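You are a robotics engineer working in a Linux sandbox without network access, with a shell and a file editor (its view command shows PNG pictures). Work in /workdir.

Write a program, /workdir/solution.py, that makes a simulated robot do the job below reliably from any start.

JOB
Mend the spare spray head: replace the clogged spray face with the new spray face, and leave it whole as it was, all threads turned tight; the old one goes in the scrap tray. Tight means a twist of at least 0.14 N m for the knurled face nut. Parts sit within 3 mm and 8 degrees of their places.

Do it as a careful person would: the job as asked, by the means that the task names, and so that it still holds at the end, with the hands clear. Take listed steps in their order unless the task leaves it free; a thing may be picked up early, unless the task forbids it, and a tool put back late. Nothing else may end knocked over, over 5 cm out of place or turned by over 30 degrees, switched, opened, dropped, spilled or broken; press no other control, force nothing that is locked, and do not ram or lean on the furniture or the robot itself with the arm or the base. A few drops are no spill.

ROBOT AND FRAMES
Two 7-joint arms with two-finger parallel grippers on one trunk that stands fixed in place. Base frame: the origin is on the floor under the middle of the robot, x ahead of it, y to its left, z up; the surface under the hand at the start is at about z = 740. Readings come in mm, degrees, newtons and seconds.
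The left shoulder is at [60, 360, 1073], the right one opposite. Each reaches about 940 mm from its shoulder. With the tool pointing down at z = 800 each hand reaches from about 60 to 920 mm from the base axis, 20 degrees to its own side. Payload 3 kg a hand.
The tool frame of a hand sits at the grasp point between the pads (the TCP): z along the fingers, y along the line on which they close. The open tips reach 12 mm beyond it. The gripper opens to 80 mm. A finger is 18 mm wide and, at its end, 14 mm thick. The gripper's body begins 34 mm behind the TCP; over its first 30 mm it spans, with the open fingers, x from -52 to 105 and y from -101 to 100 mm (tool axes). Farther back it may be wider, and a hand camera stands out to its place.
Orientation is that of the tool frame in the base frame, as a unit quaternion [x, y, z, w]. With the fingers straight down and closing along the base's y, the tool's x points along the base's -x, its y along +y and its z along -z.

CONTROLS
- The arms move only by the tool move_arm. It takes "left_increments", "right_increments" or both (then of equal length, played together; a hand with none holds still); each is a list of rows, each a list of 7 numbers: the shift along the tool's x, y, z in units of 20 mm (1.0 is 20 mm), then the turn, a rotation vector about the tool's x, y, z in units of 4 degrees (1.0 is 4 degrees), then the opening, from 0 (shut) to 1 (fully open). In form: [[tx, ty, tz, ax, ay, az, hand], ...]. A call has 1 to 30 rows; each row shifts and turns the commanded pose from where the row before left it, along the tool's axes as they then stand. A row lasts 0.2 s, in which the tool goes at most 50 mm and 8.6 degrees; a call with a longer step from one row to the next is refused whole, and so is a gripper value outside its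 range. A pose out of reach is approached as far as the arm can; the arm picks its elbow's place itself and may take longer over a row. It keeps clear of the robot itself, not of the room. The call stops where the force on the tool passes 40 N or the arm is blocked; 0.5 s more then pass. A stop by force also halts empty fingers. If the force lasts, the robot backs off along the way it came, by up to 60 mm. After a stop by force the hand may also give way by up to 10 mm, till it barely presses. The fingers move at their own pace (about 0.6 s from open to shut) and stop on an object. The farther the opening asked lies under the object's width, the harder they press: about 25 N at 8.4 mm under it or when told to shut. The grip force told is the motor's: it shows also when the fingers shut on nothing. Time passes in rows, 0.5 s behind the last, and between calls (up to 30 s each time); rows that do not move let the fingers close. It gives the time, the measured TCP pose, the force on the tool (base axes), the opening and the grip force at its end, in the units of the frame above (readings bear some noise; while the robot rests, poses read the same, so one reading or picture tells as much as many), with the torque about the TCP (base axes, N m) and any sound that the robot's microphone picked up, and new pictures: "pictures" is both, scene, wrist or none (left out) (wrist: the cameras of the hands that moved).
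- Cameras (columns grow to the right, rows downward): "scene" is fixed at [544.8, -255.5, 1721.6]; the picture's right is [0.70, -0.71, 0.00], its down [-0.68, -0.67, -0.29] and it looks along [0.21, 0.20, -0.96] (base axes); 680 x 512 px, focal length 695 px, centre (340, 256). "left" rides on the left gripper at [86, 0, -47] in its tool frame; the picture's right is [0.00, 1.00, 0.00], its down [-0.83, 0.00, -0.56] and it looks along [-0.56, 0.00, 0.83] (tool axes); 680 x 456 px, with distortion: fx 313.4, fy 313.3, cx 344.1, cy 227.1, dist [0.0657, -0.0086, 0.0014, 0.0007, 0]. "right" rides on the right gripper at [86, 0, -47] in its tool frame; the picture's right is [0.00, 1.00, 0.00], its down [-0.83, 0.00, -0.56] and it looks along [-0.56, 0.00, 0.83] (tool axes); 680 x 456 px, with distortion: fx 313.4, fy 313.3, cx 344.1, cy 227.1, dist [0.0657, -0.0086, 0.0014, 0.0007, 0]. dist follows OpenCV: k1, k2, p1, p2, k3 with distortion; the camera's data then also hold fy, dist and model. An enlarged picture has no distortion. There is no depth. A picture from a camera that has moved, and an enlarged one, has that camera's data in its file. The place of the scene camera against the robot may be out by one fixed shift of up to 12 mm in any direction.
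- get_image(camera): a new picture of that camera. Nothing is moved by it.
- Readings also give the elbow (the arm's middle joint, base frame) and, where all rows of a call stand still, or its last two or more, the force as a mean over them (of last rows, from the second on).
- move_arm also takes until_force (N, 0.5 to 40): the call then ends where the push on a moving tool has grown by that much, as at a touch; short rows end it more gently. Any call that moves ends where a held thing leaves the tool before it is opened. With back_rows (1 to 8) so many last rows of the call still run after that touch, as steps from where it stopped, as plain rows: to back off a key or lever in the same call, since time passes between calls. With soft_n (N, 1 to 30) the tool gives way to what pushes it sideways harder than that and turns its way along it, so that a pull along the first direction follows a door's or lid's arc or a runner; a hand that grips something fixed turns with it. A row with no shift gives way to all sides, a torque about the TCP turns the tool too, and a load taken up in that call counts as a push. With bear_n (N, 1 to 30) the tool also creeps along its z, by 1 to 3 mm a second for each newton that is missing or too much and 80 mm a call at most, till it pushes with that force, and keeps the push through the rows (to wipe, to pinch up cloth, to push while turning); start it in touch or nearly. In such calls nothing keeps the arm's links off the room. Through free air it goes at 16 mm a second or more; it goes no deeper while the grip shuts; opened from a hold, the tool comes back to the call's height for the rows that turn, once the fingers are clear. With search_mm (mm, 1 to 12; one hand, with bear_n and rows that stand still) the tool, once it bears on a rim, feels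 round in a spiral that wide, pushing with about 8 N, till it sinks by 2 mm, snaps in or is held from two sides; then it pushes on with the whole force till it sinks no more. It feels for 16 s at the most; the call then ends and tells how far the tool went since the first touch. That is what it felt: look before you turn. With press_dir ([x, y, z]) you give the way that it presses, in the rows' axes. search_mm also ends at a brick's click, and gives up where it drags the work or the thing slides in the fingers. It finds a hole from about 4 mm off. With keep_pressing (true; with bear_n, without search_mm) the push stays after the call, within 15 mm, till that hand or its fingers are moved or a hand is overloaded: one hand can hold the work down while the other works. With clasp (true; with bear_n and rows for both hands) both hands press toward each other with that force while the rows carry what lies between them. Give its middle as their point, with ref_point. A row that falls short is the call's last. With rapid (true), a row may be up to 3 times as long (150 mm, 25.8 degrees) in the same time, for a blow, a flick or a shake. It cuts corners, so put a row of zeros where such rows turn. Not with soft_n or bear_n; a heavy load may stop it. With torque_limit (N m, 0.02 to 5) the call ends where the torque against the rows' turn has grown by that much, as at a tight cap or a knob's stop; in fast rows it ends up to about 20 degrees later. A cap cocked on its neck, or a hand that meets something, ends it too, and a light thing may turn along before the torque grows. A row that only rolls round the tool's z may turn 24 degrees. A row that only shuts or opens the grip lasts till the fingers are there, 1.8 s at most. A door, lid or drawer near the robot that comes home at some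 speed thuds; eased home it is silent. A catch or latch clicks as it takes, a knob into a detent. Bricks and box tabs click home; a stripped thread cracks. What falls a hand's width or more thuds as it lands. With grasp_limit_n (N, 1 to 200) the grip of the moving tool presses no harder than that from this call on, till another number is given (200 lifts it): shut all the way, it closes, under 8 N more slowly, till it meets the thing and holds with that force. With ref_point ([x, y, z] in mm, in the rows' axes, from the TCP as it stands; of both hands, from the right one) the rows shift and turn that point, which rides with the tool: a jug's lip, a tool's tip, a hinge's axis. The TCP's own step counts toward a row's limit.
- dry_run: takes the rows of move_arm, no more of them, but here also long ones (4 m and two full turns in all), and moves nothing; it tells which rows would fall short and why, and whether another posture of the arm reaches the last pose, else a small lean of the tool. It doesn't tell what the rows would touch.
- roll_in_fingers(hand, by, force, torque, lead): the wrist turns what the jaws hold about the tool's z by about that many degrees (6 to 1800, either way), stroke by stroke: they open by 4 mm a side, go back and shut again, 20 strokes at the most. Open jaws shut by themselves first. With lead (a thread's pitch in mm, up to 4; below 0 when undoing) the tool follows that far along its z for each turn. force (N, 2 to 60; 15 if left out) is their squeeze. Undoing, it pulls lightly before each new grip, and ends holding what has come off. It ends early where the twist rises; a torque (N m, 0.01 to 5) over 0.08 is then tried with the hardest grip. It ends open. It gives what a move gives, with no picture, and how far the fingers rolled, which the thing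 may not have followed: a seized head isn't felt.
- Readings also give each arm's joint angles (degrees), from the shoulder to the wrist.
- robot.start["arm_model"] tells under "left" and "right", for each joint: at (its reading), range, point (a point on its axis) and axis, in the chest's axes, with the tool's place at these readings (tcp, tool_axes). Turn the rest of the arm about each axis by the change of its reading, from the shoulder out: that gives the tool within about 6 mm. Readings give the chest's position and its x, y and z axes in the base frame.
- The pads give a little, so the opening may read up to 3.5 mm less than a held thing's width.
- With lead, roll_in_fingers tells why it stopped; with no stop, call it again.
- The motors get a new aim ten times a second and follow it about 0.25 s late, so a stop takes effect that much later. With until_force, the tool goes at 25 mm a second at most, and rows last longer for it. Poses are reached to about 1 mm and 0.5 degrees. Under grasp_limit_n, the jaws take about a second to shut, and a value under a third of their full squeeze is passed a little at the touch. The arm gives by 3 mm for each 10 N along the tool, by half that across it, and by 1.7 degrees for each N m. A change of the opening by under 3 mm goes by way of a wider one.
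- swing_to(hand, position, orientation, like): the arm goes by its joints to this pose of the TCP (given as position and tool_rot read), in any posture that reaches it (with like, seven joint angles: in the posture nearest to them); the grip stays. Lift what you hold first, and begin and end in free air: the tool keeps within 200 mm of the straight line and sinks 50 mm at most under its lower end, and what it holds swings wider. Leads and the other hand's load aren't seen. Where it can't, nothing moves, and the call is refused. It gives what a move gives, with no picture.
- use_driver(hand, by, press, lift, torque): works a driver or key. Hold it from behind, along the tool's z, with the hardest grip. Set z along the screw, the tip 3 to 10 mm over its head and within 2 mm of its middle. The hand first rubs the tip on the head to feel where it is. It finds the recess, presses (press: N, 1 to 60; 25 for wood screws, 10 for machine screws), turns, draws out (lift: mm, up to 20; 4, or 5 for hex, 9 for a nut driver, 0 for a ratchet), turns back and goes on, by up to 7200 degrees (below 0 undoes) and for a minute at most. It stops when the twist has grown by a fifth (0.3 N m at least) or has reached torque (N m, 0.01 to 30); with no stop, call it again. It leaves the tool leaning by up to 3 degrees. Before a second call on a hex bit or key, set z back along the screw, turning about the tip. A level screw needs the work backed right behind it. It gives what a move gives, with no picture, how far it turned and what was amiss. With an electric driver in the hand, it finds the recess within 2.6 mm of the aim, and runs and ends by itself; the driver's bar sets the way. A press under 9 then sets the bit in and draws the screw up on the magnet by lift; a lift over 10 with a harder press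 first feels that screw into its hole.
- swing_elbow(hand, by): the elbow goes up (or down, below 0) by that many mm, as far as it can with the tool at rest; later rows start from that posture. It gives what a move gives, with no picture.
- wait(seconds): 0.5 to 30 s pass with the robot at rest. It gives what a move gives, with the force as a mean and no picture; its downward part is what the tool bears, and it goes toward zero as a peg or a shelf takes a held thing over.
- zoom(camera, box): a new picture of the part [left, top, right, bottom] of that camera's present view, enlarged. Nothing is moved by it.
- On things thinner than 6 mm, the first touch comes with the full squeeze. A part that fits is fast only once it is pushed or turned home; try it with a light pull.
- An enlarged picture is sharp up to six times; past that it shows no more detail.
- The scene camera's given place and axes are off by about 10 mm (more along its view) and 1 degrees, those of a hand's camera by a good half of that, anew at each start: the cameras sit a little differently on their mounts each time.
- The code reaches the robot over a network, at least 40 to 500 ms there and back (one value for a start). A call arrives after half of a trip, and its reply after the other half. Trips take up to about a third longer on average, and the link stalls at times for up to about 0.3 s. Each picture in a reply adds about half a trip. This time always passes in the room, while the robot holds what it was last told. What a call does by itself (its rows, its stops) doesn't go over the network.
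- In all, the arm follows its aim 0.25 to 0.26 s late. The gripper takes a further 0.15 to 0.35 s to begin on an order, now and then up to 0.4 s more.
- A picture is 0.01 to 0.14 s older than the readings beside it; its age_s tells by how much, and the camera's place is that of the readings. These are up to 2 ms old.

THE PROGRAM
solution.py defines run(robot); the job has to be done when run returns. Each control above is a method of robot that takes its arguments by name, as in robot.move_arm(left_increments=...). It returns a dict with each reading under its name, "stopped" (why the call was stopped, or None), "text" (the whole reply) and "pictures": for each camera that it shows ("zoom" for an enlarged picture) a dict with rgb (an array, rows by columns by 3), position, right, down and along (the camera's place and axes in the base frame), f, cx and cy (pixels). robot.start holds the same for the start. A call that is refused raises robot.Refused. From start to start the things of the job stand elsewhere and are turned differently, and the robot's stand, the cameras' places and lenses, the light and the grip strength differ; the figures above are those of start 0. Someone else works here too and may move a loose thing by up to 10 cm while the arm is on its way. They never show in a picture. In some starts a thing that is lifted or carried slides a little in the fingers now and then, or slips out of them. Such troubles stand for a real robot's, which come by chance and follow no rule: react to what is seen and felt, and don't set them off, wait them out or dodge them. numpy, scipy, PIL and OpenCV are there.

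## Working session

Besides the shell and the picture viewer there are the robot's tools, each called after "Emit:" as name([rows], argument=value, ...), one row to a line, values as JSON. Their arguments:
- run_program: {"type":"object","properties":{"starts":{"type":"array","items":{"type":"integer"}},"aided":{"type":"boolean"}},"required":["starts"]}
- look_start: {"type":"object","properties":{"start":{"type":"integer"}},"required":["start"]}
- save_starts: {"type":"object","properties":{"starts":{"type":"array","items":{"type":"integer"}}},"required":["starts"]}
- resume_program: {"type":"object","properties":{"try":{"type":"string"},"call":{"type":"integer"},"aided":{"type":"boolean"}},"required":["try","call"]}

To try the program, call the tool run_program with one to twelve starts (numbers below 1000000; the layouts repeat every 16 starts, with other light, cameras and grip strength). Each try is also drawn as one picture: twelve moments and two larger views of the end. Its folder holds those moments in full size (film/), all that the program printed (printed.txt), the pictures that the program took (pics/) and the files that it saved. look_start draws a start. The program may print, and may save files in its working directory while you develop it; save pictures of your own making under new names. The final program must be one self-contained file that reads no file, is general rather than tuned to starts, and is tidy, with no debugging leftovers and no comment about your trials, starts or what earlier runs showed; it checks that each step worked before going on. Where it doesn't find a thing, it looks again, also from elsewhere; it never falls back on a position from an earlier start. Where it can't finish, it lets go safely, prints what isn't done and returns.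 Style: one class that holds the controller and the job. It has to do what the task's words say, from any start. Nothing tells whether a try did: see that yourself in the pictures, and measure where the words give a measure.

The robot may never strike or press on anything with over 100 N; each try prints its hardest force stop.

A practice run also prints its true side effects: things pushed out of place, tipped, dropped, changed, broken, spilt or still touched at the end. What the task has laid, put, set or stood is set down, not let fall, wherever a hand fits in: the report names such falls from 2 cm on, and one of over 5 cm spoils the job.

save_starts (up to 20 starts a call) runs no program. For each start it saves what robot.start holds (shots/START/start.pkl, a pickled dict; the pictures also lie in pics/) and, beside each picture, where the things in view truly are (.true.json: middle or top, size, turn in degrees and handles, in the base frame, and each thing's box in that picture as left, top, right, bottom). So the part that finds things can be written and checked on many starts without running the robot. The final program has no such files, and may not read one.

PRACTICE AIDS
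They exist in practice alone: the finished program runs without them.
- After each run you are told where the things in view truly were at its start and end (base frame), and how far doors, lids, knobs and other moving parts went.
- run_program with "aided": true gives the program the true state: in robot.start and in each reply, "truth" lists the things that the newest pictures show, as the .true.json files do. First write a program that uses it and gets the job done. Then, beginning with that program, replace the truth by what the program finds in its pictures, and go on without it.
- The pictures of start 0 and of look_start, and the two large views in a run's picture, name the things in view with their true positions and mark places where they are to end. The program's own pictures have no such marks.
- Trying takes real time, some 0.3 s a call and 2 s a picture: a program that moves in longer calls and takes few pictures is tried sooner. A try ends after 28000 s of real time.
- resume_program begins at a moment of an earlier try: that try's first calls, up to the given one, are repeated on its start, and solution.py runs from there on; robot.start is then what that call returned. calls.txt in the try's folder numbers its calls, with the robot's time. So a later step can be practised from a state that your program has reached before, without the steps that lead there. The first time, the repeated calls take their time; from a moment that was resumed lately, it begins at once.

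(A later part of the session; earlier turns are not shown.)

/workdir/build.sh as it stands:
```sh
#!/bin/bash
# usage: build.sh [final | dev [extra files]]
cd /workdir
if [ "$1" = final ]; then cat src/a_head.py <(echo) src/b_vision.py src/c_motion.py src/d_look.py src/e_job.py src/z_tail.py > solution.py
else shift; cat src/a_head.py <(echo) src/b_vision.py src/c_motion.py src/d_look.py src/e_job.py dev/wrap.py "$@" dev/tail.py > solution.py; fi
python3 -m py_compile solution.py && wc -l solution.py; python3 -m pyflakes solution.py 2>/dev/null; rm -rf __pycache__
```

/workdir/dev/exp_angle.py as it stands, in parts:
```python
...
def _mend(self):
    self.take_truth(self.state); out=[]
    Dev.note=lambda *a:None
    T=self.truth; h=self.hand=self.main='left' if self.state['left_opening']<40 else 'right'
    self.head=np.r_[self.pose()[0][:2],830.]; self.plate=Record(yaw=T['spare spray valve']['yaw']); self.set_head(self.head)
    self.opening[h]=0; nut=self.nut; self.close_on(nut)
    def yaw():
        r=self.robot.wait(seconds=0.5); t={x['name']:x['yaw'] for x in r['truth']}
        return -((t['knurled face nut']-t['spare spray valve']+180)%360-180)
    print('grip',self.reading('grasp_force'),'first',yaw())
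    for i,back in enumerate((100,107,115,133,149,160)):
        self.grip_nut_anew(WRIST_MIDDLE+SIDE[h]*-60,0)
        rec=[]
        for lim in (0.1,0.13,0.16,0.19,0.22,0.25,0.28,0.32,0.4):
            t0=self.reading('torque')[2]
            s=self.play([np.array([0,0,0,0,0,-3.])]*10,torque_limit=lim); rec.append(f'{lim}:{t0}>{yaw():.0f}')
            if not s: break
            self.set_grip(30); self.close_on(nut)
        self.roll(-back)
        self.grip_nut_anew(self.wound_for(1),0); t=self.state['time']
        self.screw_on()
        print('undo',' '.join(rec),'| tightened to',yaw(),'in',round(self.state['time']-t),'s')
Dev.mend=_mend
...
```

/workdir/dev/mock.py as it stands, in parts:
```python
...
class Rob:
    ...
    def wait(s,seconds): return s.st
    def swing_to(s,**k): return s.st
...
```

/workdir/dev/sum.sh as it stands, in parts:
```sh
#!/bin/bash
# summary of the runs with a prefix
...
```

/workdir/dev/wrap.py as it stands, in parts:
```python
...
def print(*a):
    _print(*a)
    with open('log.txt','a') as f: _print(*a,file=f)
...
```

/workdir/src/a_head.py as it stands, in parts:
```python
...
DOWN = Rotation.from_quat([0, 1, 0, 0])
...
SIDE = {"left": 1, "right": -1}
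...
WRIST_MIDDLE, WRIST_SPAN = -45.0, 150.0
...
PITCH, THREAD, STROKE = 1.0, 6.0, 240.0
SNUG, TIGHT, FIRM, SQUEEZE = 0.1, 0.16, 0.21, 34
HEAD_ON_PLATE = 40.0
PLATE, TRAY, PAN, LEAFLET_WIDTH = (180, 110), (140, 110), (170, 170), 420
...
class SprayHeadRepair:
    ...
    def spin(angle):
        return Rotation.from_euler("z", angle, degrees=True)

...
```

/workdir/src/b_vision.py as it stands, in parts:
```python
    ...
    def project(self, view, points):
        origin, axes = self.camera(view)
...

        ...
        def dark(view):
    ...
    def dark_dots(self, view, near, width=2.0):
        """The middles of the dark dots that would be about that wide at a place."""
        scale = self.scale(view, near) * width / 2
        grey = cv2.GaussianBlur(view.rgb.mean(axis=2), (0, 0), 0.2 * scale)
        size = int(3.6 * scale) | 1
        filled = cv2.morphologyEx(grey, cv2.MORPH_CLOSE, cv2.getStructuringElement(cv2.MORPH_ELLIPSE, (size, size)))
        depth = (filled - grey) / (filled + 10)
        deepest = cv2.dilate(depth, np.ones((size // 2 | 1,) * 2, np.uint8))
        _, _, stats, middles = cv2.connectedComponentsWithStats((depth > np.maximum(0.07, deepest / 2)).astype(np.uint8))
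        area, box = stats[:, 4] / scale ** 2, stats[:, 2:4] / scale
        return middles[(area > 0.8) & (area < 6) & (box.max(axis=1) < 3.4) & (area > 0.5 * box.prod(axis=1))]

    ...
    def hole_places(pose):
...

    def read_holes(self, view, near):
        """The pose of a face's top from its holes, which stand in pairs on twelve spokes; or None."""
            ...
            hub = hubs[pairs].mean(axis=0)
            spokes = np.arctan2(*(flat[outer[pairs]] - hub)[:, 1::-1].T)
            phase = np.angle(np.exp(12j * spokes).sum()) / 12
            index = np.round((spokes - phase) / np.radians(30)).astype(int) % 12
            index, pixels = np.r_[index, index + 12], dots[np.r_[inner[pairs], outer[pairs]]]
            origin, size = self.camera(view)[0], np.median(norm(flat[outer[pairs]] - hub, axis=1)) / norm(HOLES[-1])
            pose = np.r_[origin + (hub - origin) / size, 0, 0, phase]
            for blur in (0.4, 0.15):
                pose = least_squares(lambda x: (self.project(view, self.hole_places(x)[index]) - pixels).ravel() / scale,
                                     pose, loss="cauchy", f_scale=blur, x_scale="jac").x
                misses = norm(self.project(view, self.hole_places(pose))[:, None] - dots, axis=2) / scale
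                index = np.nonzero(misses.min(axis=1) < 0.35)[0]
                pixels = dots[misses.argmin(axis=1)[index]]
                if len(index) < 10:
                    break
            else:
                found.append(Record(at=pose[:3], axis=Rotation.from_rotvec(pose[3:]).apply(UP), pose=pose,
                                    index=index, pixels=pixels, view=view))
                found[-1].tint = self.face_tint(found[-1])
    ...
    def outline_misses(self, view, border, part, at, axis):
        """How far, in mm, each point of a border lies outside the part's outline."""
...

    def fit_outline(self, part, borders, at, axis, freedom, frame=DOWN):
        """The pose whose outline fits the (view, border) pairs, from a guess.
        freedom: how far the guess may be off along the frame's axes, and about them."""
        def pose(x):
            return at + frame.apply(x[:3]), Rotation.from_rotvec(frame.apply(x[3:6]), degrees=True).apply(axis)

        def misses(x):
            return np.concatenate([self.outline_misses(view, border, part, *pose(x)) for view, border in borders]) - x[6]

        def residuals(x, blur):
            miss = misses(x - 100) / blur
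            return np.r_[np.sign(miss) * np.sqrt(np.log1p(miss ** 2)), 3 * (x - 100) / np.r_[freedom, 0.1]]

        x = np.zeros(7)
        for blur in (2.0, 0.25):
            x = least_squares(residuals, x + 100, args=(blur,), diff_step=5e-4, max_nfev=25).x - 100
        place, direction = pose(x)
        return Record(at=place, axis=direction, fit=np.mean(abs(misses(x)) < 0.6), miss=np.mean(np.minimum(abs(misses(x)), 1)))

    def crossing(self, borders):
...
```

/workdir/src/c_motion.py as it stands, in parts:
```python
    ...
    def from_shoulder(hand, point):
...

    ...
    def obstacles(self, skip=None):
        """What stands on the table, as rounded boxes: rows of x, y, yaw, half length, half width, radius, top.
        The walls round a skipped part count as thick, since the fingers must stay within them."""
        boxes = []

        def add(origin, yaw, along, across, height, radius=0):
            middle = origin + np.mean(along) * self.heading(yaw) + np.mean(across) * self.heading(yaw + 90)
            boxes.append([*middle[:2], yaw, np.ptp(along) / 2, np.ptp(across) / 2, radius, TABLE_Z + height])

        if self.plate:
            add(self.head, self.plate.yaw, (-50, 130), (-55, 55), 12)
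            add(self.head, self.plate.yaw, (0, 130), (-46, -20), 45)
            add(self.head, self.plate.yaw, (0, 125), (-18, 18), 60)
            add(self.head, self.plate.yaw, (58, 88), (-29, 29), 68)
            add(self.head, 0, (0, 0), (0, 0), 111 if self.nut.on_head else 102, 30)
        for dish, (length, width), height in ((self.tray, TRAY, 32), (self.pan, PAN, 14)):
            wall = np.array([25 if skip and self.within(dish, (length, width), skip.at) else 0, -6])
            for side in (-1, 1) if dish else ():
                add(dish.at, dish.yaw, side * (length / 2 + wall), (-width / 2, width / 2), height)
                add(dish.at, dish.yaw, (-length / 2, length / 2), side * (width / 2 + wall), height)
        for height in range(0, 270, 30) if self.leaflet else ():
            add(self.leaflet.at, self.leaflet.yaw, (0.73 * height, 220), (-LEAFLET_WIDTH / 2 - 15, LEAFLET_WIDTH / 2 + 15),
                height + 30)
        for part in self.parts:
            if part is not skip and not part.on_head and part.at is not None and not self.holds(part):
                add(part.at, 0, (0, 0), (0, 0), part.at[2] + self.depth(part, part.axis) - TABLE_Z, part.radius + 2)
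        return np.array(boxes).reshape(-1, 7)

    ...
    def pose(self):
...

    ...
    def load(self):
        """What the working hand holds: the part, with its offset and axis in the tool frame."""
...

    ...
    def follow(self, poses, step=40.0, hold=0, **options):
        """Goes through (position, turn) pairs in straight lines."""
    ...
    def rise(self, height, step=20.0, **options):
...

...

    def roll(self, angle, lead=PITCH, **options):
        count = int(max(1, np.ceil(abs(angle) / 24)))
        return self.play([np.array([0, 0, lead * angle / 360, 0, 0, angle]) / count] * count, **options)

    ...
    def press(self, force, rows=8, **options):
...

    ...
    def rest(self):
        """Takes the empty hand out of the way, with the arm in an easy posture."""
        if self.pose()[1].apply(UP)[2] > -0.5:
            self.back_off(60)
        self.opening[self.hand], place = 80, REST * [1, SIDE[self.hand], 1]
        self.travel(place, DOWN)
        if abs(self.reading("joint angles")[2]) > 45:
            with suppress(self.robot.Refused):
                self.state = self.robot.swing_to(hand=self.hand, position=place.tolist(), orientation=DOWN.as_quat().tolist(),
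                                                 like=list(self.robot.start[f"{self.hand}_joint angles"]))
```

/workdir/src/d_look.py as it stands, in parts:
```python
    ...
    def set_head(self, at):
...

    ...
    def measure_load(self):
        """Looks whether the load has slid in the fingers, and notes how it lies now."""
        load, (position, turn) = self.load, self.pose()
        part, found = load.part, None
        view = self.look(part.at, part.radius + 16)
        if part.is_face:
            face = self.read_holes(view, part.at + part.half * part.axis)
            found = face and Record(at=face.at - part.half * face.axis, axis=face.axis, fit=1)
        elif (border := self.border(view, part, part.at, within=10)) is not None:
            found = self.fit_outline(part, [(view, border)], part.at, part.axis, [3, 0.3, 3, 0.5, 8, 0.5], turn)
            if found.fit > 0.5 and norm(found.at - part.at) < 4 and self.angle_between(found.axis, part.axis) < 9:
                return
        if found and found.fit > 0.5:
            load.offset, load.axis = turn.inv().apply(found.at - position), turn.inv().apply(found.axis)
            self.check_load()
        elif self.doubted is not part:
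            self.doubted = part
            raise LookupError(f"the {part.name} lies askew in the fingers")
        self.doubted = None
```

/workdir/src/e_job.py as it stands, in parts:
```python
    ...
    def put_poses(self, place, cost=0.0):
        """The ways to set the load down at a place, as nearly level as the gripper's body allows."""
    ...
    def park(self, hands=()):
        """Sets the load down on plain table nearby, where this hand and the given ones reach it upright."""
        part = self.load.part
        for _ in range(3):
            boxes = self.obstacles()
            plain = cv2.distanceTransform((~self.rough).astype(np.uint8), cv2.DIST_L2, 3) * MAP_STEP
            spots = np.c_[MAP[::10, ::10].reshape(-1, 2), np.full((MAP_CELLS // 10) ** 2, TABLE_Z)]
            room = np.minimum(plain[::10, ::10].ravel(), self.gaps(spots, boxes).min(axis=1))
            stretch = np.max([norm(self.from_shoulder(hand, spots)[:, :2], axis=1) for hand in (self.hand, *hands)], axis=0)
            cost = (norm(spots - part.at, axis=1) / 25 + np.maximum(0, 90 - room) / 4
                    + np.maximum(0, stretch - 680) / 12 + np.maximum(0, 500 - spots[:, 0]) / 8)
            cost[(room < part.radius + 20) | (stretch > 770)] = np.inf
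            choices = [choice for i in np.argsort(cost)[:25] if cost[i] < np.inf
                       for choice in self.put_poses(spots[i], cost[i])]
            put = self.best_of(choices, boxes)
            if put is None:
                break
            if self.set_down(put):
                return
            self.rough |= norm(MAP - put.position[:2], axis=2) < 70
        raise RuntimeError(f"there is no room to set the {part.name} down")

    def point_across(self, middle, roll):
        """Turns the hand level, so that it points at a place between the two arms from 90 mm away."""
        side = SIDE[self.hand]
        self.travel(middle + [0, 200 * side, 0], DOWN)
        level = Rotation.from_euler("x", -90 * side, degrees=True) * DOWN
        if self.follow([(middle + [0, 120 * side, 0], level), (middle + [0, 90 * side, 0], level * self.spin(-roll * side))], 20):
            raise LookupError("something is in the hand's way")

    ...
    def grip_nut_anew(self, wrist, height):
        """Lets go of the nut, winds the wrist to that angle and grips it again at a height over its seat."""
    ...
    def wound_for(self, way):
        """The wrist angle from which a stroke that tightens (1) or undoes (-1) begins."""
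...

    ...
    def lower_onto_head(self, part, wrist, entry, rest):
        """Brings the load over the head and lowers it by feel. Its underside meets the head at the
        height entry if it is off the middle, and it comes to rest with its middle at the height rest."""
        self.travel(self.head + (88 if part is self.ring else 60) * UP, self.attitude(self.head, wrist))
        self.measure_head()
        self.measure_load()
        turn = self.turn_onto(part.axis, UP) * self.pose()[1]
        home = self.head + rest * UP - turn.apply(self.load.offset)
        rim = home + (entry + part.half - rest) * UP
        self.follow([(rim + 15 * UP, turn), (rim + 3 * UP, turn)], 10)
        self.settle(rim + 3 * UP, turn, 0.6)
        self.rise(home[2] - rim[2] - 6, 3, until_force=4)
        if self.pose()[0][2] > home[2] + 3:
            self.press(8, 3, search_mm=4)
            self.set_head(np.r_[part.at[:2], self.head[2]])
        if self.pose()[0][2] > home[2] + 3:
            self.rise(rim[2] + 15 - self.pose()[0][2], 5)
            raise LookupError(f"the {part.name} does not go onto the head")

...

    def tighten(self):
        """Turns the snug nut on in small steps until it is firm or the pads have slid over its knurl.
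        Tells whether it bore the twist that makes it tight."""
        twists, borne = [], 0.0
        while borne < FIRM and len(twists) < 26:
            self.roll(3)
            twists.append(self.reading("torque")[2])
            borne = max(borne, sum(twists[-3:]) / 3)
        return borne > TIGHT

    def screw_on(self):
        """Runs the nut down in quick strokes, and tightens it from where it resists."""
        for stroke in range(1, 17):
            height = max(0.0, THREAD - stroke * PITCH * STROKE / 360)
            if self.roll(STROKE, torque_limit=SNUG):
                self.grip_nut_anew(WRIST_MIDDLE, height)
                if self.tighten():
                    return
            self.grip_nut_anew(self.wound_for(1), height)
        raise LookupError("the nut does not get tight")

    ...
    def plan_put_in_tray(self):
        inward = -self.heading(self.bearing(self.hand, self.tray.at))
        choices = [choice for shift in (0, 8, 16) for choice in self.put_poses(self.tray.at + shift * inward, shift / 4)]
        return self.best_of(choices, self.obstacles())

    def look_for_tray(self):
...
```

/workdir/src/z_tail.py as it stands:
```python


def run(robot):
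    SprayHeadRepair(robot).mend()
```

```bash
cd /workdir; cat > /tmp/t.py <<'E'
import re,glob,numpy as np
for f in sorted(glob.glob('/workdir/runs/01[56]_*/log.txt')+glob.glob('/workdir/runs/024_*/log.txt')):
    L=open(f).read().split('\n'); last=None
    for i,l in enumerate(L):
        m=re.search(r'< (close_on|measure_load) None offset (\[.*?\])(\[.*?\]) at (\[.*?\]) true (\w+)[^\[]*(\[.*?\])y-?\d+t(\d+)',l)
        if not m: continue
        off,ax,at,tr=(np.array(eval(m.group(k))) for k in (2,3,4,6))
        if m.group(1)=='close_on': last=off; continue
        err=at-tr; ch=np.linalg.norm(off-last)
        if np.linalg.norm(err)>1.8 or int(m.group(7))>1 or ch>2:
            print(f.split('/')[3],m.group(5),'err',err.round(1),'true tilt',m.group(7),'axis',ax,'change',ch.round(1), re.search(r'fit=[\d.]+ miss=[\d.]+',L[i-1]).group(0) if 'fit=' in L[i-1] else '')
E
python3 /tmp/t.py; grep -c "< measure_load" runs/01[56]_*/log.txt runs/024_*/log.txt | awk -F: '{s+=$2} END{print s}'; grep -h "since the first touch" runs/01[56]_*/log.txt runs/024_*/log.txt | sed 's/.* n3 . \([^ ]*\) .*touch: \(\[[^]]*\]\).*hand): \(.\{30\}\).* \([a-z]* [a-z]*\[.*\)/\1 \2 \3 \4/' | cut -c1-150
```

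```text
015_start16 knurled err [ 3.  -0.6  3.4] true tilt 0 axis [ 0.1  -0.01 -0.99] change 3.8 fit=0.74 miss=0.35
015_start26 bumper err [-1.7  0.   2.5] true tilt 0 axis [ 0.03  0.   -1.  ] change 2.6 fit=0.93 miss=0.20
015_start29 bumper err [-1.1 -1.5  1.6] true tilt 0 axis [ 0.01 -0.   -1.  ] change 2.1 fit=0.94 miss=0.16
015_start30 bumper err [-1.4  0.8  1.9] true tilt 0 axis [ 0.03  0.   -1.  ] change 3.0 fit=0.92 miss=0.19
016_start25 new err [-1.6  0.6 -0.6] true tilt 1 axis [ 0. -0. -1.] change 1.3 
016_start48 knurled err [ 2.  -0.8 -0.6] true tilt 0 axis [-0. -0. -1.] change 0.0 fit=0.82 miss=0.35
024_start69 knurled err [ 0.2 -0.4  3.4] true tilt 0 axis [-0.  0. -1.] change 0.0 fit=1.00 miss=0.13
024_start79 bumper err [-2.9  1.5  3.9] true tilt 0 axis [ 0.06  0.   -1.  ] change 4.6 fit=1.00 miss=0.11
024_start79 knurled err [-1.6 -2.2  1.8] true tilt 0 axis [ 0.01  0.01 -1.  ] change 4.5 fit=1.00 miss=0.16
108
683.9,-65.3,821.6 [-0.1, 0.3, -0.8] it sank and bears again, or is bumper ri[683, -65, 820]y-85t0
683.4,-65.4,854.9 [1.0, 0.3, -0.9] it sank and bears again, or is knurled f[683, -65, 846]y-110t0
   . t322 n3 l 721.4,55.6,832.0 e0.1,-0.0,-25 F-0.1,0.0,6.9 Tz0.01 o46.4 g31.3 j2,81,-2,50,1 el1220 the left tool went since the first touch: [0.3, -0
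720.5,56.9,854.3 [-0.3, 0.9, -4.4] it sank and bears again, or is knurled f[720, 56, 846]y-174t0
738.9,165.7,821.8 [-1.8, -0.6, -10.4] it sank and bears again, or is bumper ri[739, 165, 820]y-90t0
739.0,165.1,855.0 [-1.1, -0.2, -4.9] it sank and bears again, or is knurled f[739, 165, 846]y-133t0
746.2,99.0,821.2 [-1.8, 0.0, -10.6] it sank and bears again, or is bumper ri[747, 99, 820]y-94t0
746.7,98.9,855.0 [-1.4, 0.0, -4.9] it sank and bears again, or is knurled f[747, 99, 846]y-114t0
698.0,-5.3,822.3 [-0.5, 0.2, -0.7] it sank and bears again, or is bumper ri[698, -5, 820]y-112t0
780.5,135.6,823.0 [-1.5, -0.4, -20.8] it sank and bears again, or is bumper ri[781, 135, 821]y-25t3
779.7,136.2,821.2 [-0.3, 0.3, -0.7] it sank and bears again, or is bumper ri[780, 136, 820]y28t0
679.1,87.6,821.4 [-0.7, -0.2, -9.6] it sank and bears again, or is bumper ri[679, 88, 820]y-77t0
640.5,-48.1,821.9 [-1.6, -0.9, -10.3] it sank and bears again, or is bumper ri[641, -48, 820]y-83t0
663.7,43.9,823.4 [-0.5, 0.8, -19.9] it sank and bears again, or is bumper ri[664, 44, 822]y-86t4
663.6,44.4,821.6 [-0.8, 1.0, -9.9] it sank and bears again, or is bumper ri[663, 45, 820]y-63t0
584.8,154.6,821.5 [-0.9, 0.2, -9.6] it sank and bears again, or is bumper ri[585, 155, 820]y-56t0
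584.9,155.4,854.3 [-0.7, 1.2, -4.9] it sank and bears again, or is knurled f[585, 155, 846]y-169t0
610.8,-48.5,821.2 [0.1, -1.1, -9.6] it sank and bears again, or is bumper ri[610, -49, 820]y-116t0
609.1,-49.1,855.2 [-1.1, -0.7, -4.3] it sank and bears again, or is knurled f[610, -49, 846]y-124t0
   . t342 n3 l 734.4,68.6,832.1 e-0.2,-0.1,-22 F-0.6,0.8,6.8 Tz0.0 o45.8 g36.7 j3,79,-2,51,3 el1214 the left tool went since the first touch: [-1.7, -
653.9,52.6,822.0 [-1.4, -0.1, -9.8] it sank and bears again, or is bumper ri[655, 52, 820]y-51t0
619.1,-3.9,822.0 [-0.1, -0.5, -0.8] it sank and bears again, or is bumper ri[620, -3, 820]y-71t0
622.3,-2.1,854.6 [1.5, 0.5, -0.8] it sank and bears again, or is knurled f[620, -3, 847]y-124t1
698.3,-5.3,821.1 [0.1, -0.4, -0.8] it sank and bears again, or is bumper ri[699, -5, 820]y-66t0
698.5,-4.9,855.5 [1.1, -0.3, -5.0] it sank and bears again, or is knurled f[699, -5, 846]y-20t0
662.9,44.9,822.3 [0.1, 0.4, -0.7] it sank and bears again, or is bumper ri[663, 45, 820]y-86t0
663.3,45.1,854.1 [-0.4, 0.6, -4.8] it sank and bears again, or is knurled f[663, 45, 846]y-129t0
720.2,55.8,854.4 [0.0, 0.0, 0.0] it sank and bears again, or is knurled f[721, 56, 846]y-175t0
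674.1,56.9,821.5 [-0.8, 0.2, -9.5] it sank and bears again, or is bumper ri[674, 57, 820]y-76t0
784.4,-55.5,821.2 [-0.3, -0.6, -9.4] it sank and bears again, or is bumper ri[785, -55, 820]y-98t0
682.9,-65.5,821.5 [-2.0, 0.8, -23.1] it sank and bears again, or is bumper ri[683, -66, 820]y-118t0
684.6,-65.4,854.3 [0.5, 0.2, -0.5] it sank and bears again, or is knurled f[682, -66, 846]y-125t0
717.7,58.5,856.1 [-3.1, 2.6, 0.0] it sank and bears again, or is knurled f[718, 58, 846]y-175t0
787.2,-53.5,854.2 [-0.7, -1.1, -4.9] it sank and bears again, or is knurled f[787, -53, 846]y-149t0
683.2,-65.6,831.9 [-1.2, -1.0, 0.0] it sank and bears again, or is new spray[683, -66, 824]y-119t0
682.0,-65.4,855.1 [0.0, 0.0, 0.0] it sank and bears again, or is knurled f[683, -65, 846]y-124t0
609.4,-49.4,830.2 [-1.3, 0.0, -13.7] it sank and bears again, or is bumper ri[610, -49, 829]y-115t1
609.6,-48.9,821.5 [-1.3, 0.9, -10.3] it sank and bears again, or is bumper ri[610, -49, 820]y-145t0
739.2,165.4,855.0 [0.1, 0.1, -0.2] it sank and bears again, or is knurled f[739, 165, 846]y-10t0
674.9,56.7,821.8 [-0.3, 0.4, -1.0] it sank and bears again, or is bumper ri[675, 57, 820]y-67t0
674.4,56.4,857.9 [0.1, 0.1, -0.7] it sank and bears again, or is knurled f[675, 57, 846]y-96t0
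746.3,98.6,822.8 [-0.6, 0.7, -21.3] it sank and bears again, or is bumper ri[747, 99, 821]y-95t3
745.7,98.9,854.3 [-1.0, 1.1, -5.2] it sank and bears again, or is knurled f[746, 99, 846]y-114t0
621.2,-3.5,822.1 [-0.4, -0.3, -0.8] it sank and bears again, or is bumper ri[622, -3, 820]y-73t0
622.5,-3.2,854.5 [0.1, 0.0, -0.5] it sank and bears again, or is knurled f[622, -3, 846]y-128t0
781.1,136.8,830.8 [-0.3, -0.1, -13.0] it sank and bears again, or is bumper ri[781, 137, 830]y-25t1
679.0,87.8,831.2 [-1.5, 0.6, -0.1] it sank and bears again, or is new spray[679, 88, 824]y-25t0
679.2,87.8,821.8 [-0.1, 0.7, -9.4] it sank and bears again, or is bumper ri[679, 88, 820]y-78t0
640.6,-48.1,821.0 [-1.3, -0.7, -23.0] it sank and bears again, or is bumper ri[642, -48, 820]y-83t0
641.9,-47.5,855.1 [-0.1, 0.0, -0.1] it sank and bears again, or is knurled f[641, -48, 846]y-88t0
585.3,154.0,824.3 [-1.8, 1.4, -19.4] it sank and bears again, or is bumper ri[586, 154, 823]y-56t6
584.3,154.7,821.7 [-0.9, 0.1, -9.6] it sank and bears again, or is bumper ri[585, 154, 820]y-27t0
585.9,155.5,855.3 [-2.0, -1.3, -5.7] it sank and bears again, or is knurled f[585, 155, 846]y-175t0
```

```bash
cd /workdir; python3 - <<'E'
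p='src/e_job.py'; s=open(p).read()
old=s[s.index("        if self.pose()[0][2] > home[2] + 3:\n            self.press(8, 3"):s.index("        if self.pose()[0][2] > home[2] + 3:\n            self.rise(rim")]
new='''        for _ in range(3):
            if self.pose()[0][2] > home[2] + 3:
                self.press(8, 3, search_mm=4)
                self.set_head(np.r_[part.at[:2], self.head[2]])
'''
s=s.replace(old,new)
open(p,'w').write(s)
p='src/d_look.py'; s=open(p).read()
s=s.replace("norm(found.at - part.at) < 4 and","norm(found.at - part.at) < 7 and")
open(p,'w').write(s)
E
dev/sum.sh 024 | cut -c1-220; awk 'length>120{print FILENAME": "FNR": "length}' src/*.py
```

```text
== runs/024_start28  t672 n
 MOVED spare spray valve [797.0, -91.0, 791.0] [785.0, -94.0, 791.0] 6.0 tilt 0
 MOVED bumper ring [805.0, -52.0, 820.0] [787.0, -55.0, 821.0] 3.0 tilt 2
 MOVED knurled face nut [805.0, -52.0, 840.0] [788.0, -54.0, 840.0] 6.0 tilt 0
 MOVED clogged spray face [805.0, -52.0, 824.0] [788.0, -54.0, 824.0] 6.0 tilt 0
0.14 0.09 0.12 0.1 0.12 0.08 0.06 0.05 0.01 0.16 0.12 0.15 0.18 0.1 0.12 0.11 0.04 0.02 -0.01 0.08 0.1 0.11 0.12 0.12 0.03 0.05 < tighten False 0.02 0.09 0.09 0.09 0.1 0.08 0.13 0.05 0.08 0.07 0.02 0.03 0.12 0.17 0.11 0.
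== runs/024_start64  t393 n
0.11 0.07 0.15 0.16 0.18 0.24 0.22 < tighten True  g27.8 ]y-127 ]y-137 < nut_height -0.10
== runs/024_start65  t440 n
Trying again: the bumper ring does not go onto the head.
0.13 0.12 0.07 0.18 0.17 0.23 0.27 < tighten True  g30.9 ]y-131 ]y-138 < nut_height -0.20
== runs/024_start68  t448 n
Trying again: the new spray face has left the fingers.
0.17 0.15 0.17 0.17 0.2 0.17 0.13 0.07 0.07 0.06 0.04 0.19 0.21 0.23 < tighten True  g27.7 ]y-16 ]y-21 < nut_height -0.10
== runs/024_start69  t518 n
0.12 0.11 0.1 0.07 0.05 0.05 0.05 0.11 0.19 0.1 0.14 0.11 0.08 0.05 -0.01 0.05 0.12 0.14 0.13 0.15 0.16 0.03 0.04 0.06 0.04 0.04 < tighten False 0.12 0.11 0.12 0.09 0.05 0.05 0.0 0.17 0.15 0.11 0.11 0.11 0.1 0.04 0.03 0.
== runs/024_start71  t503 n
0.16 0.13 0.08 0.11 0.17 0.18 0.18 0.1 0.24 0.2 0.17 0.11 0.07 0.03 0.07 0.17 0.23 0.2 0.18 0.13 0.21 0.04 0.05 0.07 0.13 0.16 < tighten True  g29.4 ]y-123 ]y-128 < nut_height -0.30
== runs/024_start72  t475 n
Trying again: the bumper ring has left the fingers.
0.08 0.06 0.04 -0.05 0.02 0.09 0.14 0.22 0.2 0.12 0.07 0.08 0.07 0.04 0.0 0.04 0.1 0.16 0.1 0.16 0.14 0.09 0.09 0.08 0.05 0.04 < tighten True  g23.9 ]y-133 ]y-141 < nut_height -0.10
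== runs/024_start73  t465 n
0.16 0.13 0.17 0.15 0.18 0.12 0.17 0.13 0.0 0.03 0.04 0.14 0.21 0.23 0.15 0.16 0.15 0.18 0.16 0.08 0.06 0.16 0.15 0.35 < tighten True  g26.0 ]y-120 ]y-128 < nut_height -0.20
== runs/024_start74  t466 n
Trying again: the bumper ring does not go onto the head.
0.11 0.1 0.17 0.23 0.23 < tighten True  g35.1 ]y-80 ]y-92 < nut_height -0.20
== runs/024_start75  t477 n
0.04 0.05 0.13 0.11 0.15 0.13 0.14 0.13 0.11 0.09 0.09 0.05 -0.03 -0.01 0.11 0.15 0.13 0.13 0.09 0.11 0.12 0.08 0.0 0.08 0.08 0.19 < tighten False 0.04 0.04 0.01 -0.04 0.03 0.06 0.13 0.18 0.11 0.12 0.12 0.06 0.06 0.05 0.
== runs/024_start77  t487 n
Trying again: the new spray face has left the fingers.
Trying again: the new spray face has left the fingers.
0.1 0.11 0.23 0.23 0.23 < tighten True  g30.6 ]y-92 ]y-102 < nut_height 0.00
== runs/024_start79  t459 n
Trying again: the bumper ring does not go onto the head.
0.09 0.12 0.19 0.19 0.21 0.23 < tighten True  g25.4 ]y-173 ]y175 < nut_height -0.20
src/b_vision.py: 218: 121
src/b_vision.py: 249: 121
src/b_vision.py: 346: 121
src/b_vision.py: 356: 127
src/c_motion.py: 73: 123
src/c_motion.py: 232: 126
src/e_job.py: 150: 124
src/e_job.py: 169: 130
src/e_job.py: 382: 121
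```

```bash
cd /workdir; grep -c "< tighten False" runs/024_*/log.txt | tr '\n' ' '; cp -r src /tmp/src_before_turn; python3 - <<'E'
p='src/e_job.py'; s=open(p).read()
old=s[s.index("    def tighten(self):"):s.index("    def screw_on(self):")]
new='''    def tighten(self, twist):
        """Turns the snug nut on slowly; tells whether it bore that twist before the pads slid over its knurl."""
        present = np.mean([self.robot.wait(seconds=0.5)[f"{self.hand}_torque"][2] for _ in range(3)])
        return self.roll(60, step=3, torque_limit=max(0.02, float(twist - present)))

'''
s=s.replace(old,new)
s=s.replace('''                self.grip_nut_anew(WRIST_MIDDLE, height)
                if self.tighten():
                    return
''','''                self.grip_nut_anew(WRIST_MIDDLE + SIDE[self.hand] * 60, height)
                if self.tighten(TIGHT):
                    self.tighten(FIRM)
                    return
''')
open(p,'w').write(s)
p='src/c_motion.py'; s=open(p).read()
s=s.replace('''    def roll(self, angle, lead=PITCH, **options):
        count = int(max(1, np.ceil(abs(angle) / 24)))''','''    def roll(self, angle, lead=PITCH, step=24, **options):
        count = int(max(1, np.ceil(abs(angle) / step)))''')
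open(p,'w').write(s)
p='src/a_head.py'; s=open(p).read()
s=s.replace("0.1, 0.16, 0.21, 34","0.1, 0.18, 0.24, 34")
open(p,'w').write(s)
p='dev/exp_angle.py'; s=open(p).read()
a=s.index("        rec=[]"); b=s.index("        self.roll(-back)")
s=s[:a]+"        rec.clear()\n        for k in range(5):\n            self.roll(-40)\n            if yaw()<-10: break\n            self.grip_nut_anew(WRIST_MIDDLE+SIDE[h]*-(60+7*k),0)\n"+s[b:]
s=s.replace("    print('grip'","    rec=[]; _t=self.tighten\n    def tt(x):\n        a=yaw(); r=_t(x); rec.append(f'{x}:{r} {a:.0f}>{yaw():.0f}'); return r\n    self.tighten=tt\n    print('grip'").replace("(100,107,115,133,149,160)","(60,67,75,93,109,120,52,83)").replace("print('undo',","print(")
open(p,'w').write(s)
E
./build.sh dev dev/exp_angle.py;  sed -n '/> unscrew/,/< close_on/p' runs/024_start75/log.txt | grep " t[0-9]* n" | head -6 | tail -2 | cut -c1-110; sed -n '30,35p' runs/024_start75/calls.txt
```

```text
runs/024_start28/log.txt:5 runs/024_start64/log.txt:0 runs/024_start65/log.txt:0 runs/024_start68/log.txt:0 runs/024_start69/log.txt:2 runs/024_start71/log.txt:0 runs/024_start72/log.txt:0 runs/024_start73/log.txt:0 runs/024_start74/log.txt:0 runs/024_start75/log.txt:1 runs/024_start77/log.txt:0 runs/024_start79/log.txt:0 1503 solution.py
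  . t64 n1 l 679.6,86.8,848.3 e0.1,0.3,171 F0.4,-0.4,0.0 Tz0.01 o42.3 g0.1 j32,96,-29,50,-148 el1256  
  . t65 n1 l 680.0,87.6,849.7 e-0.1,-0.2,172 F-0.2,-0.4,0.3 Tz-0.05 o42.3 g0.1 j32,96,-29,49,-148 el1254  
30 63.0 s move_arm
31 63.8 s move_arm
32 64.5 s move_arm
33 65.3 s move_arm
34 66.0 s move_arm
35 67.7 s move_arm
```

Emit:
resume_program(try="016_start51", call=33, aided=true)

```text
start 51: the program ran to its end; ended at 488 s after 249 calls; force stops 0; side effects: sh nut is still touched; picture: runs/025_start51/film.png
truly, at the start (base frame, mm): spare spray valve middle [706.0, 19.0, 791.0], turned -112.0 degrees; new spray face middle [793.0, 285.0, 750.0], turned 161.0 degrees; bumper ring middle [720.0, 56.0, 820.0], turned -112.0 degrees; knurled face nut middle [720.0, 56.0, 840.0], turned -112.0 degrees; clogged spray face middle [720.0, 56.0, 824.0], turned -112.0 degrees; scrap top [779.0, -205.0, 744.0], turned -76.0 degrees; spare parts pan middle [755.0, 250.0, 747.0], turned -90.0 degrees
truly, at the end (base frame, mm): spare spray valve middle [705.0, 19.0, 791.0], turned -112.0 degrees; new spray face middle [793.0, 285.0, 750.0], turned 161.0 degrees; bumper ring middle [720.0, 57.0, 820.0], turned -112.0 degrees; knurled face nut middle [720.0, 57.0, 840.0], turned -115.0 degrees; clogged spray face middle [720.0, 57.0, 824.0], turned -112.0 degrees; scrap top [779.0, -205.0, 744.0], turned -76.0 degrees; spare parts pan middle [755.0, 250.0, 747.0], turned -90.0 degrees; spray head leaflet middle [980.0, 169.0, 873.0], turned -92.0 degrees; scrap tray middle [779.0, -205.0, 756.0], turned -76.0 degrees
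grip 22.1 first -0.0
0.18:True -10>1 0.24:True 1>5 | tightened to 5.0 in 27 s
0.18:True -0>2 0.24:False 2>5 | tightened to 5.0 in 32 s
0.18:True -12>-0 0.24:True -0>4 | tightened to 4.0 in 29 s
0.18:True -16>1 0.24:True 1>5 | tightened to 5.0 in 31 s
0.18:True 6>5 0.24:True 5>6 | tightened to 6.0 in 27 s
0.18:True 4>4 0.24:True 4>4 | tightened to 4.0 in 28 s
0.18:True 7>7 0.24:True 7>7 | tightened to 7.0 in 25 s
0.18:True -14>-1 0.24:True -1>3 | tightened to 3.0 in 31 s
```

Emit:
resume_program(try="016_start30", call=33, aided=true)

```text
start 30: the program ran to its end; ended at 461 s after 246 calls; force stops 0; side effects: sh nut is still touched; picture: runs/026_start30/film.png
truly, at the start (base frame, mm): spare spray valve middle [650.0, 7.0, 791.0], turned -109.0 degrees; new spray face middle [789.0, 256.0, 750.0], turned 108.0 degrees; bumper ring middle [663.0, 45.0, 820.0], turned -109.0 degrees; knurled face nut middle [663.0, 45.0, 840.0], turned -109.0 degrees; clogged spray face middle [663.0, 45.0, 824.0], turned -109.0 degrees; scrap top [771.0, -202.0, 744.0], turned -83.0 degrees; scrap tray middle [771.0, -202.0, 756.0], turned -83.0 degrees; spare parts pan middle [755.0, 250.0, 747.0], turned -90.0 degrees
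truly, at the end (base frame, mm): spare spray valve middle [650.0, 8.0, 791.0], turned -109.0 degrees; new spray face middle [789.0, 256.0, 750.0], turned 108.0 degrees; bumper ring middle [663.0, 45.0, 820.0], turned -109.0 degrees; knurled face nut middle [663.0, 45.0, 840.0], turned -112.0 degrees; clogged spray face middle [664.0, 45.0, 824.0], turned -109.0 degrees; scrap top [771.0, -202.0, 744.0], turned -83.0 degrees; spare parts pan middle [755.0, 250.0, 747.0], turned -90.0 degrees; scrap tray middle [771.0, -202.0, 756.0], turned -83.0 degrees; spray head leaflet middle [1021.0, 40.0, 873.0], turned -98.0 degrees
grip 22.8 first -0.0
0.18:True 4>4 0.24:False 4>5 | tightened to 5.0 in 28 s
0.18:True -14>2 0.24:True 2>3 | tightened to 3.0 in 25 s
0.18:True -12>1 0.24:False 1>4 | tightened to 4.0 in 32 s
0.18:True -11>1 0.24:False 1>2 | tightened to 2.0 in 32 s
0.18:True 4>4 0.24:True 4>5 | tightened to 5.0 in 26 s
0.18:True -8>1 0.24:False 1>3 | tightened to 3.0 in 34 s
0.18:True 4>4 0.24:True 4>4 | tightened to 4.0 in 26 s
0.18:True 2>2 0.24:True 2>3 | tightened to 3.0 in 26 s
```

Emit:
resume_program(try="016_start18", call=33, aided=true)

```text
start 18: the program ran to its end; ended at 421 s after 256 calls; force stops 0; side effects: sh nut is still touched; picture: runs/027_start18/film.png
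truly, at the start (base frame, mm): spare spray valve middle [712.0, 36.0, 791.0], turned -125.0 degrees; new spray face middle [695.0, 229.0, 746.0], turned -14.0 degrees; bumper ring middle [735.0, 69.0, 820.0], turned -125.0 degrees; knurled face nut middle [735.0, 69.0, 840.0], turned -125.0 degrees; clogged spray face middle [735.0, 69.0, 824.0], turned -125.0 degrees; scrap top [800.0, -240.0, 744.0], turned -112.0 degrees; spare parts pan middle [805.0, 250.0, 747.0], turned -90.0 degrees; scrap tray middle [800.0, -240.0, 756.0], turned -112.0 degrees
truly, at the end (base frame, mm): spare spray valve middle [712.0, 36.0, 791.0], turned -125.0 degrees; new spray face middle [695.0, 229.0, 746.0], turned -14.0 degrees; bumper ring middle [735.0, 69.0, 820.0], turned -125.0 degrees; knurled face nut middle [735.0, 69.0, 840.0], turned -135.0 degrees; clogged spray face middle [735.0, 69.0, 824.0], turned -125.0 degrees; scrap top [800.0, -240.0, 744.0], turned -112.0 degrees; spare parts pan middle [805.0, 250.0, 747.0], turned -90.0 degrees; spray head leaflet middle [1051.0, 113.0, 873.0], turned -84.0 degrees; scrap tray middle [800.0, -240.0, 756.0], turned -112.0 degrees
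grip 37.3 first -0.0
0.18:True 9>9 0.24:True 9>10 | tightened to 10.0 in 25 s
0.18:True 2>2 0.24:True 1>5 | tightened to 5.0 in 24 s
0.18:True 8>8 0.24:True 8>9 | tightened to 9.0 in 26 s
0.18:True -6>3 0.24:True 3>5 | tightened to 5.0 in 24 s
0.18:True 8>7 0.24:True 7>7 | tightened to 7.0 in 23 s
0.18:True 11>11 0.24:True 11>11 | tightened to 11.0 in 24 s
0.18:True 8>8 0.24:True 7>7 | tightened to 7.0 in 22 s
0.18:True 10>10 0.24:True 10>10 | tightened to 10.0 in 23 s
```

```bash
cd /workdir; python3 - <<'E'
def sub(p,*pairs):
    s=open(p).read()
    for a,b in pairs:
        assert s.count(a)==1,(p,a,s.count(a))
        s=s.replace(a,b)
    open(p,'w').write(s)
sub('src/a_head.py',("0.1, 0.18, 0.24, 34","0.1, 0.18, 0.27, 34"))
sub('src/b_vision.py',
("        _, _, stats, middles = cv2.connectedComponentsWithStats((depth > np.maximum(0.07, deepest / 2)).astype(np.uint8))\n",
 "        dark = depth > np.maximum(0.07, deepest / 2)\n        _, _, stats, middles = cv2.connectedComponentsWithStats(dark.astype(np.uint8))\n"),
("""                pose = least_squares(lambda x: (self.project(view, self.hole_places(x)[index]) - pixels).ravel() / scale,
                                     pose, loss="cauchy", f_scale=blur, x_scale="jac").x
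""","""                pose = least_squares(lambda x: (self.project(view, self.hole_places(x)[index]) - pixels).ravel(),
                                     pose, loss="cauchy", f_scale=blur * scale, x_scale="jac").x
"""),
("""            return np.concatenate([self.outline_misses(view, border, part, *pose(x)) for view, border in borders]) - x[6]
""","""            return np.concatenate([self.outline_misses(*seen, part, *pose(x)) for seen in borders]) - x[6]
"""),
("""        place, direction = pose(x)
        return Record(at=place, axis=direction, fit=np.mean(abs(misses(x)) < 0.6), miss=np.mean(np.minimum(abs(misses(x)), 1)))
""","""        (place, direction), left = pose(x), abs(misses(x))
        return Record(at=place, axis=direction, fit=np.mean(left < 0.6), miss=np.mean(np.minimum(left, 1)))
"""),
("""        freedom: how far the guess may be off along the frame's axes, and about them.\"\"\"""",
 """        freedom: how far the guess may be off along the frame's axes, and about them.
        The unknowns are shifted by 100 so that the solver's relative steps are of an even size.\"\"\""""))
sub('src/c_motion.py',
("""            add(self.leaflet.at, self.leaflet.yaw, (0.73 * height, 220), (-LEAFLET_WIDTH / 2 - 15, LEAFLET_WIDTH / 2 + 15),
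                height + 30)
""","""            half = LEAFLET_WIDTH / 2 + 15
            add(self.leaflet.at, self.leaflet.yaw, (0.73 * height, 220), (-half, half), height + 30)
"""),
("""                self.state = self.robot.swing_to(hand=self.hand, position=place.tolist(), orientation=DOWN.as_quat().tolist(),
""","""                self.state = self.robot.swing_to(hand=self.hand, position=place.tolist(),
                                                 orientation=DOWN.as_quat().tolist(),
"""))
sub('src/e_job.py',
("""            stretch = np.max([norm(self.from_shoulder(hand, spots)[:, :2], axis=1) for hand in (self.hand, *hands)], axis=0)
""","""            stretch = np.max([norm(self.from_shoulder(hand, spots)[:, :2], axis=1)
                              for hand in (self.hand, *hands)], axis=0)
"""),
("""        if self.follow([(middle + [0, 120 * side, 0], level), (middle + [0, 90 * side, 0], level * self.spin(-roll * side))], 20):
""","""        rolled = level * self.spin(-roll * side)
        if self.follow([(middle + [0, 120 * side, 0], level), (middle + [0, 90 * side, 0], rolled)], 20):
"""),
("""        choices = [choice for shift in (0, 8, 16) for choice in self.put_poses(self.tray.at + shift * inward, shift / 4)]
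""","""        choices = [choice for shift in (0, 8, 16)
                   for choice in self.put_poses(self.tray.at + shift * inward, shift / 4)]
"""),
("self.grip_nut_anew(WRIST_MIDDLE + SIDE[self.hand] * 60, height)","self.grip_nut_anew(self.wound_for(1), height)"))
E
awk 'length>120{print FILENAME": "FNR": "length}' src/*.py; ./build.sh final; python3 - <<'E'
import ast,re
src=open('/workdir/solution.py').read(); t=ast.parse(src)
cls=[n for n in t.body if isinstance(n,ast.ClassDef)][0]
for f in cls.body:
    if isinstance(f,ast.FunctionDef):
        if len(re.findall(r'\.'+f.name+r'\b',src))==0: print('unused',f.name)
        used={n.id for n in ast.walk(f) if isinstance(n,ast.Name)}
        for a in f.args.args:
            if a.arg not in used and a.arg not in('_',): print('unused arg',f.name,a.arg)
for n in t.body:
    if isinstance(n,ast.Assign):
        for x in ast.walk(n.targets[0]):
            if isinstance(x,ast.Name) and len(re.findall(r'\b'+x.id+r'\b',src))<2: print('unused const',x.id)
E
cat > /tmp/t.py <<'E'
exec(open('/workdir/dev/lib.py').read())
for n in (4,8,12):
    J,v,D=load('016_start28',n); f=J.read_holes(v,np.array([800,-55,830.])); print(f.at,len(f.index))
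E
python3 /tmp/t.py
```

```text
1401 solution.py
unused __init__
[793.49 -59.67 847.41] 15
[793.67 -59.57 847.36] 16
[793.84 -59.41 847.51] 17
```

```bash
cd /workdir; ./build.sh dev
```

```text
1475 solution.py
```

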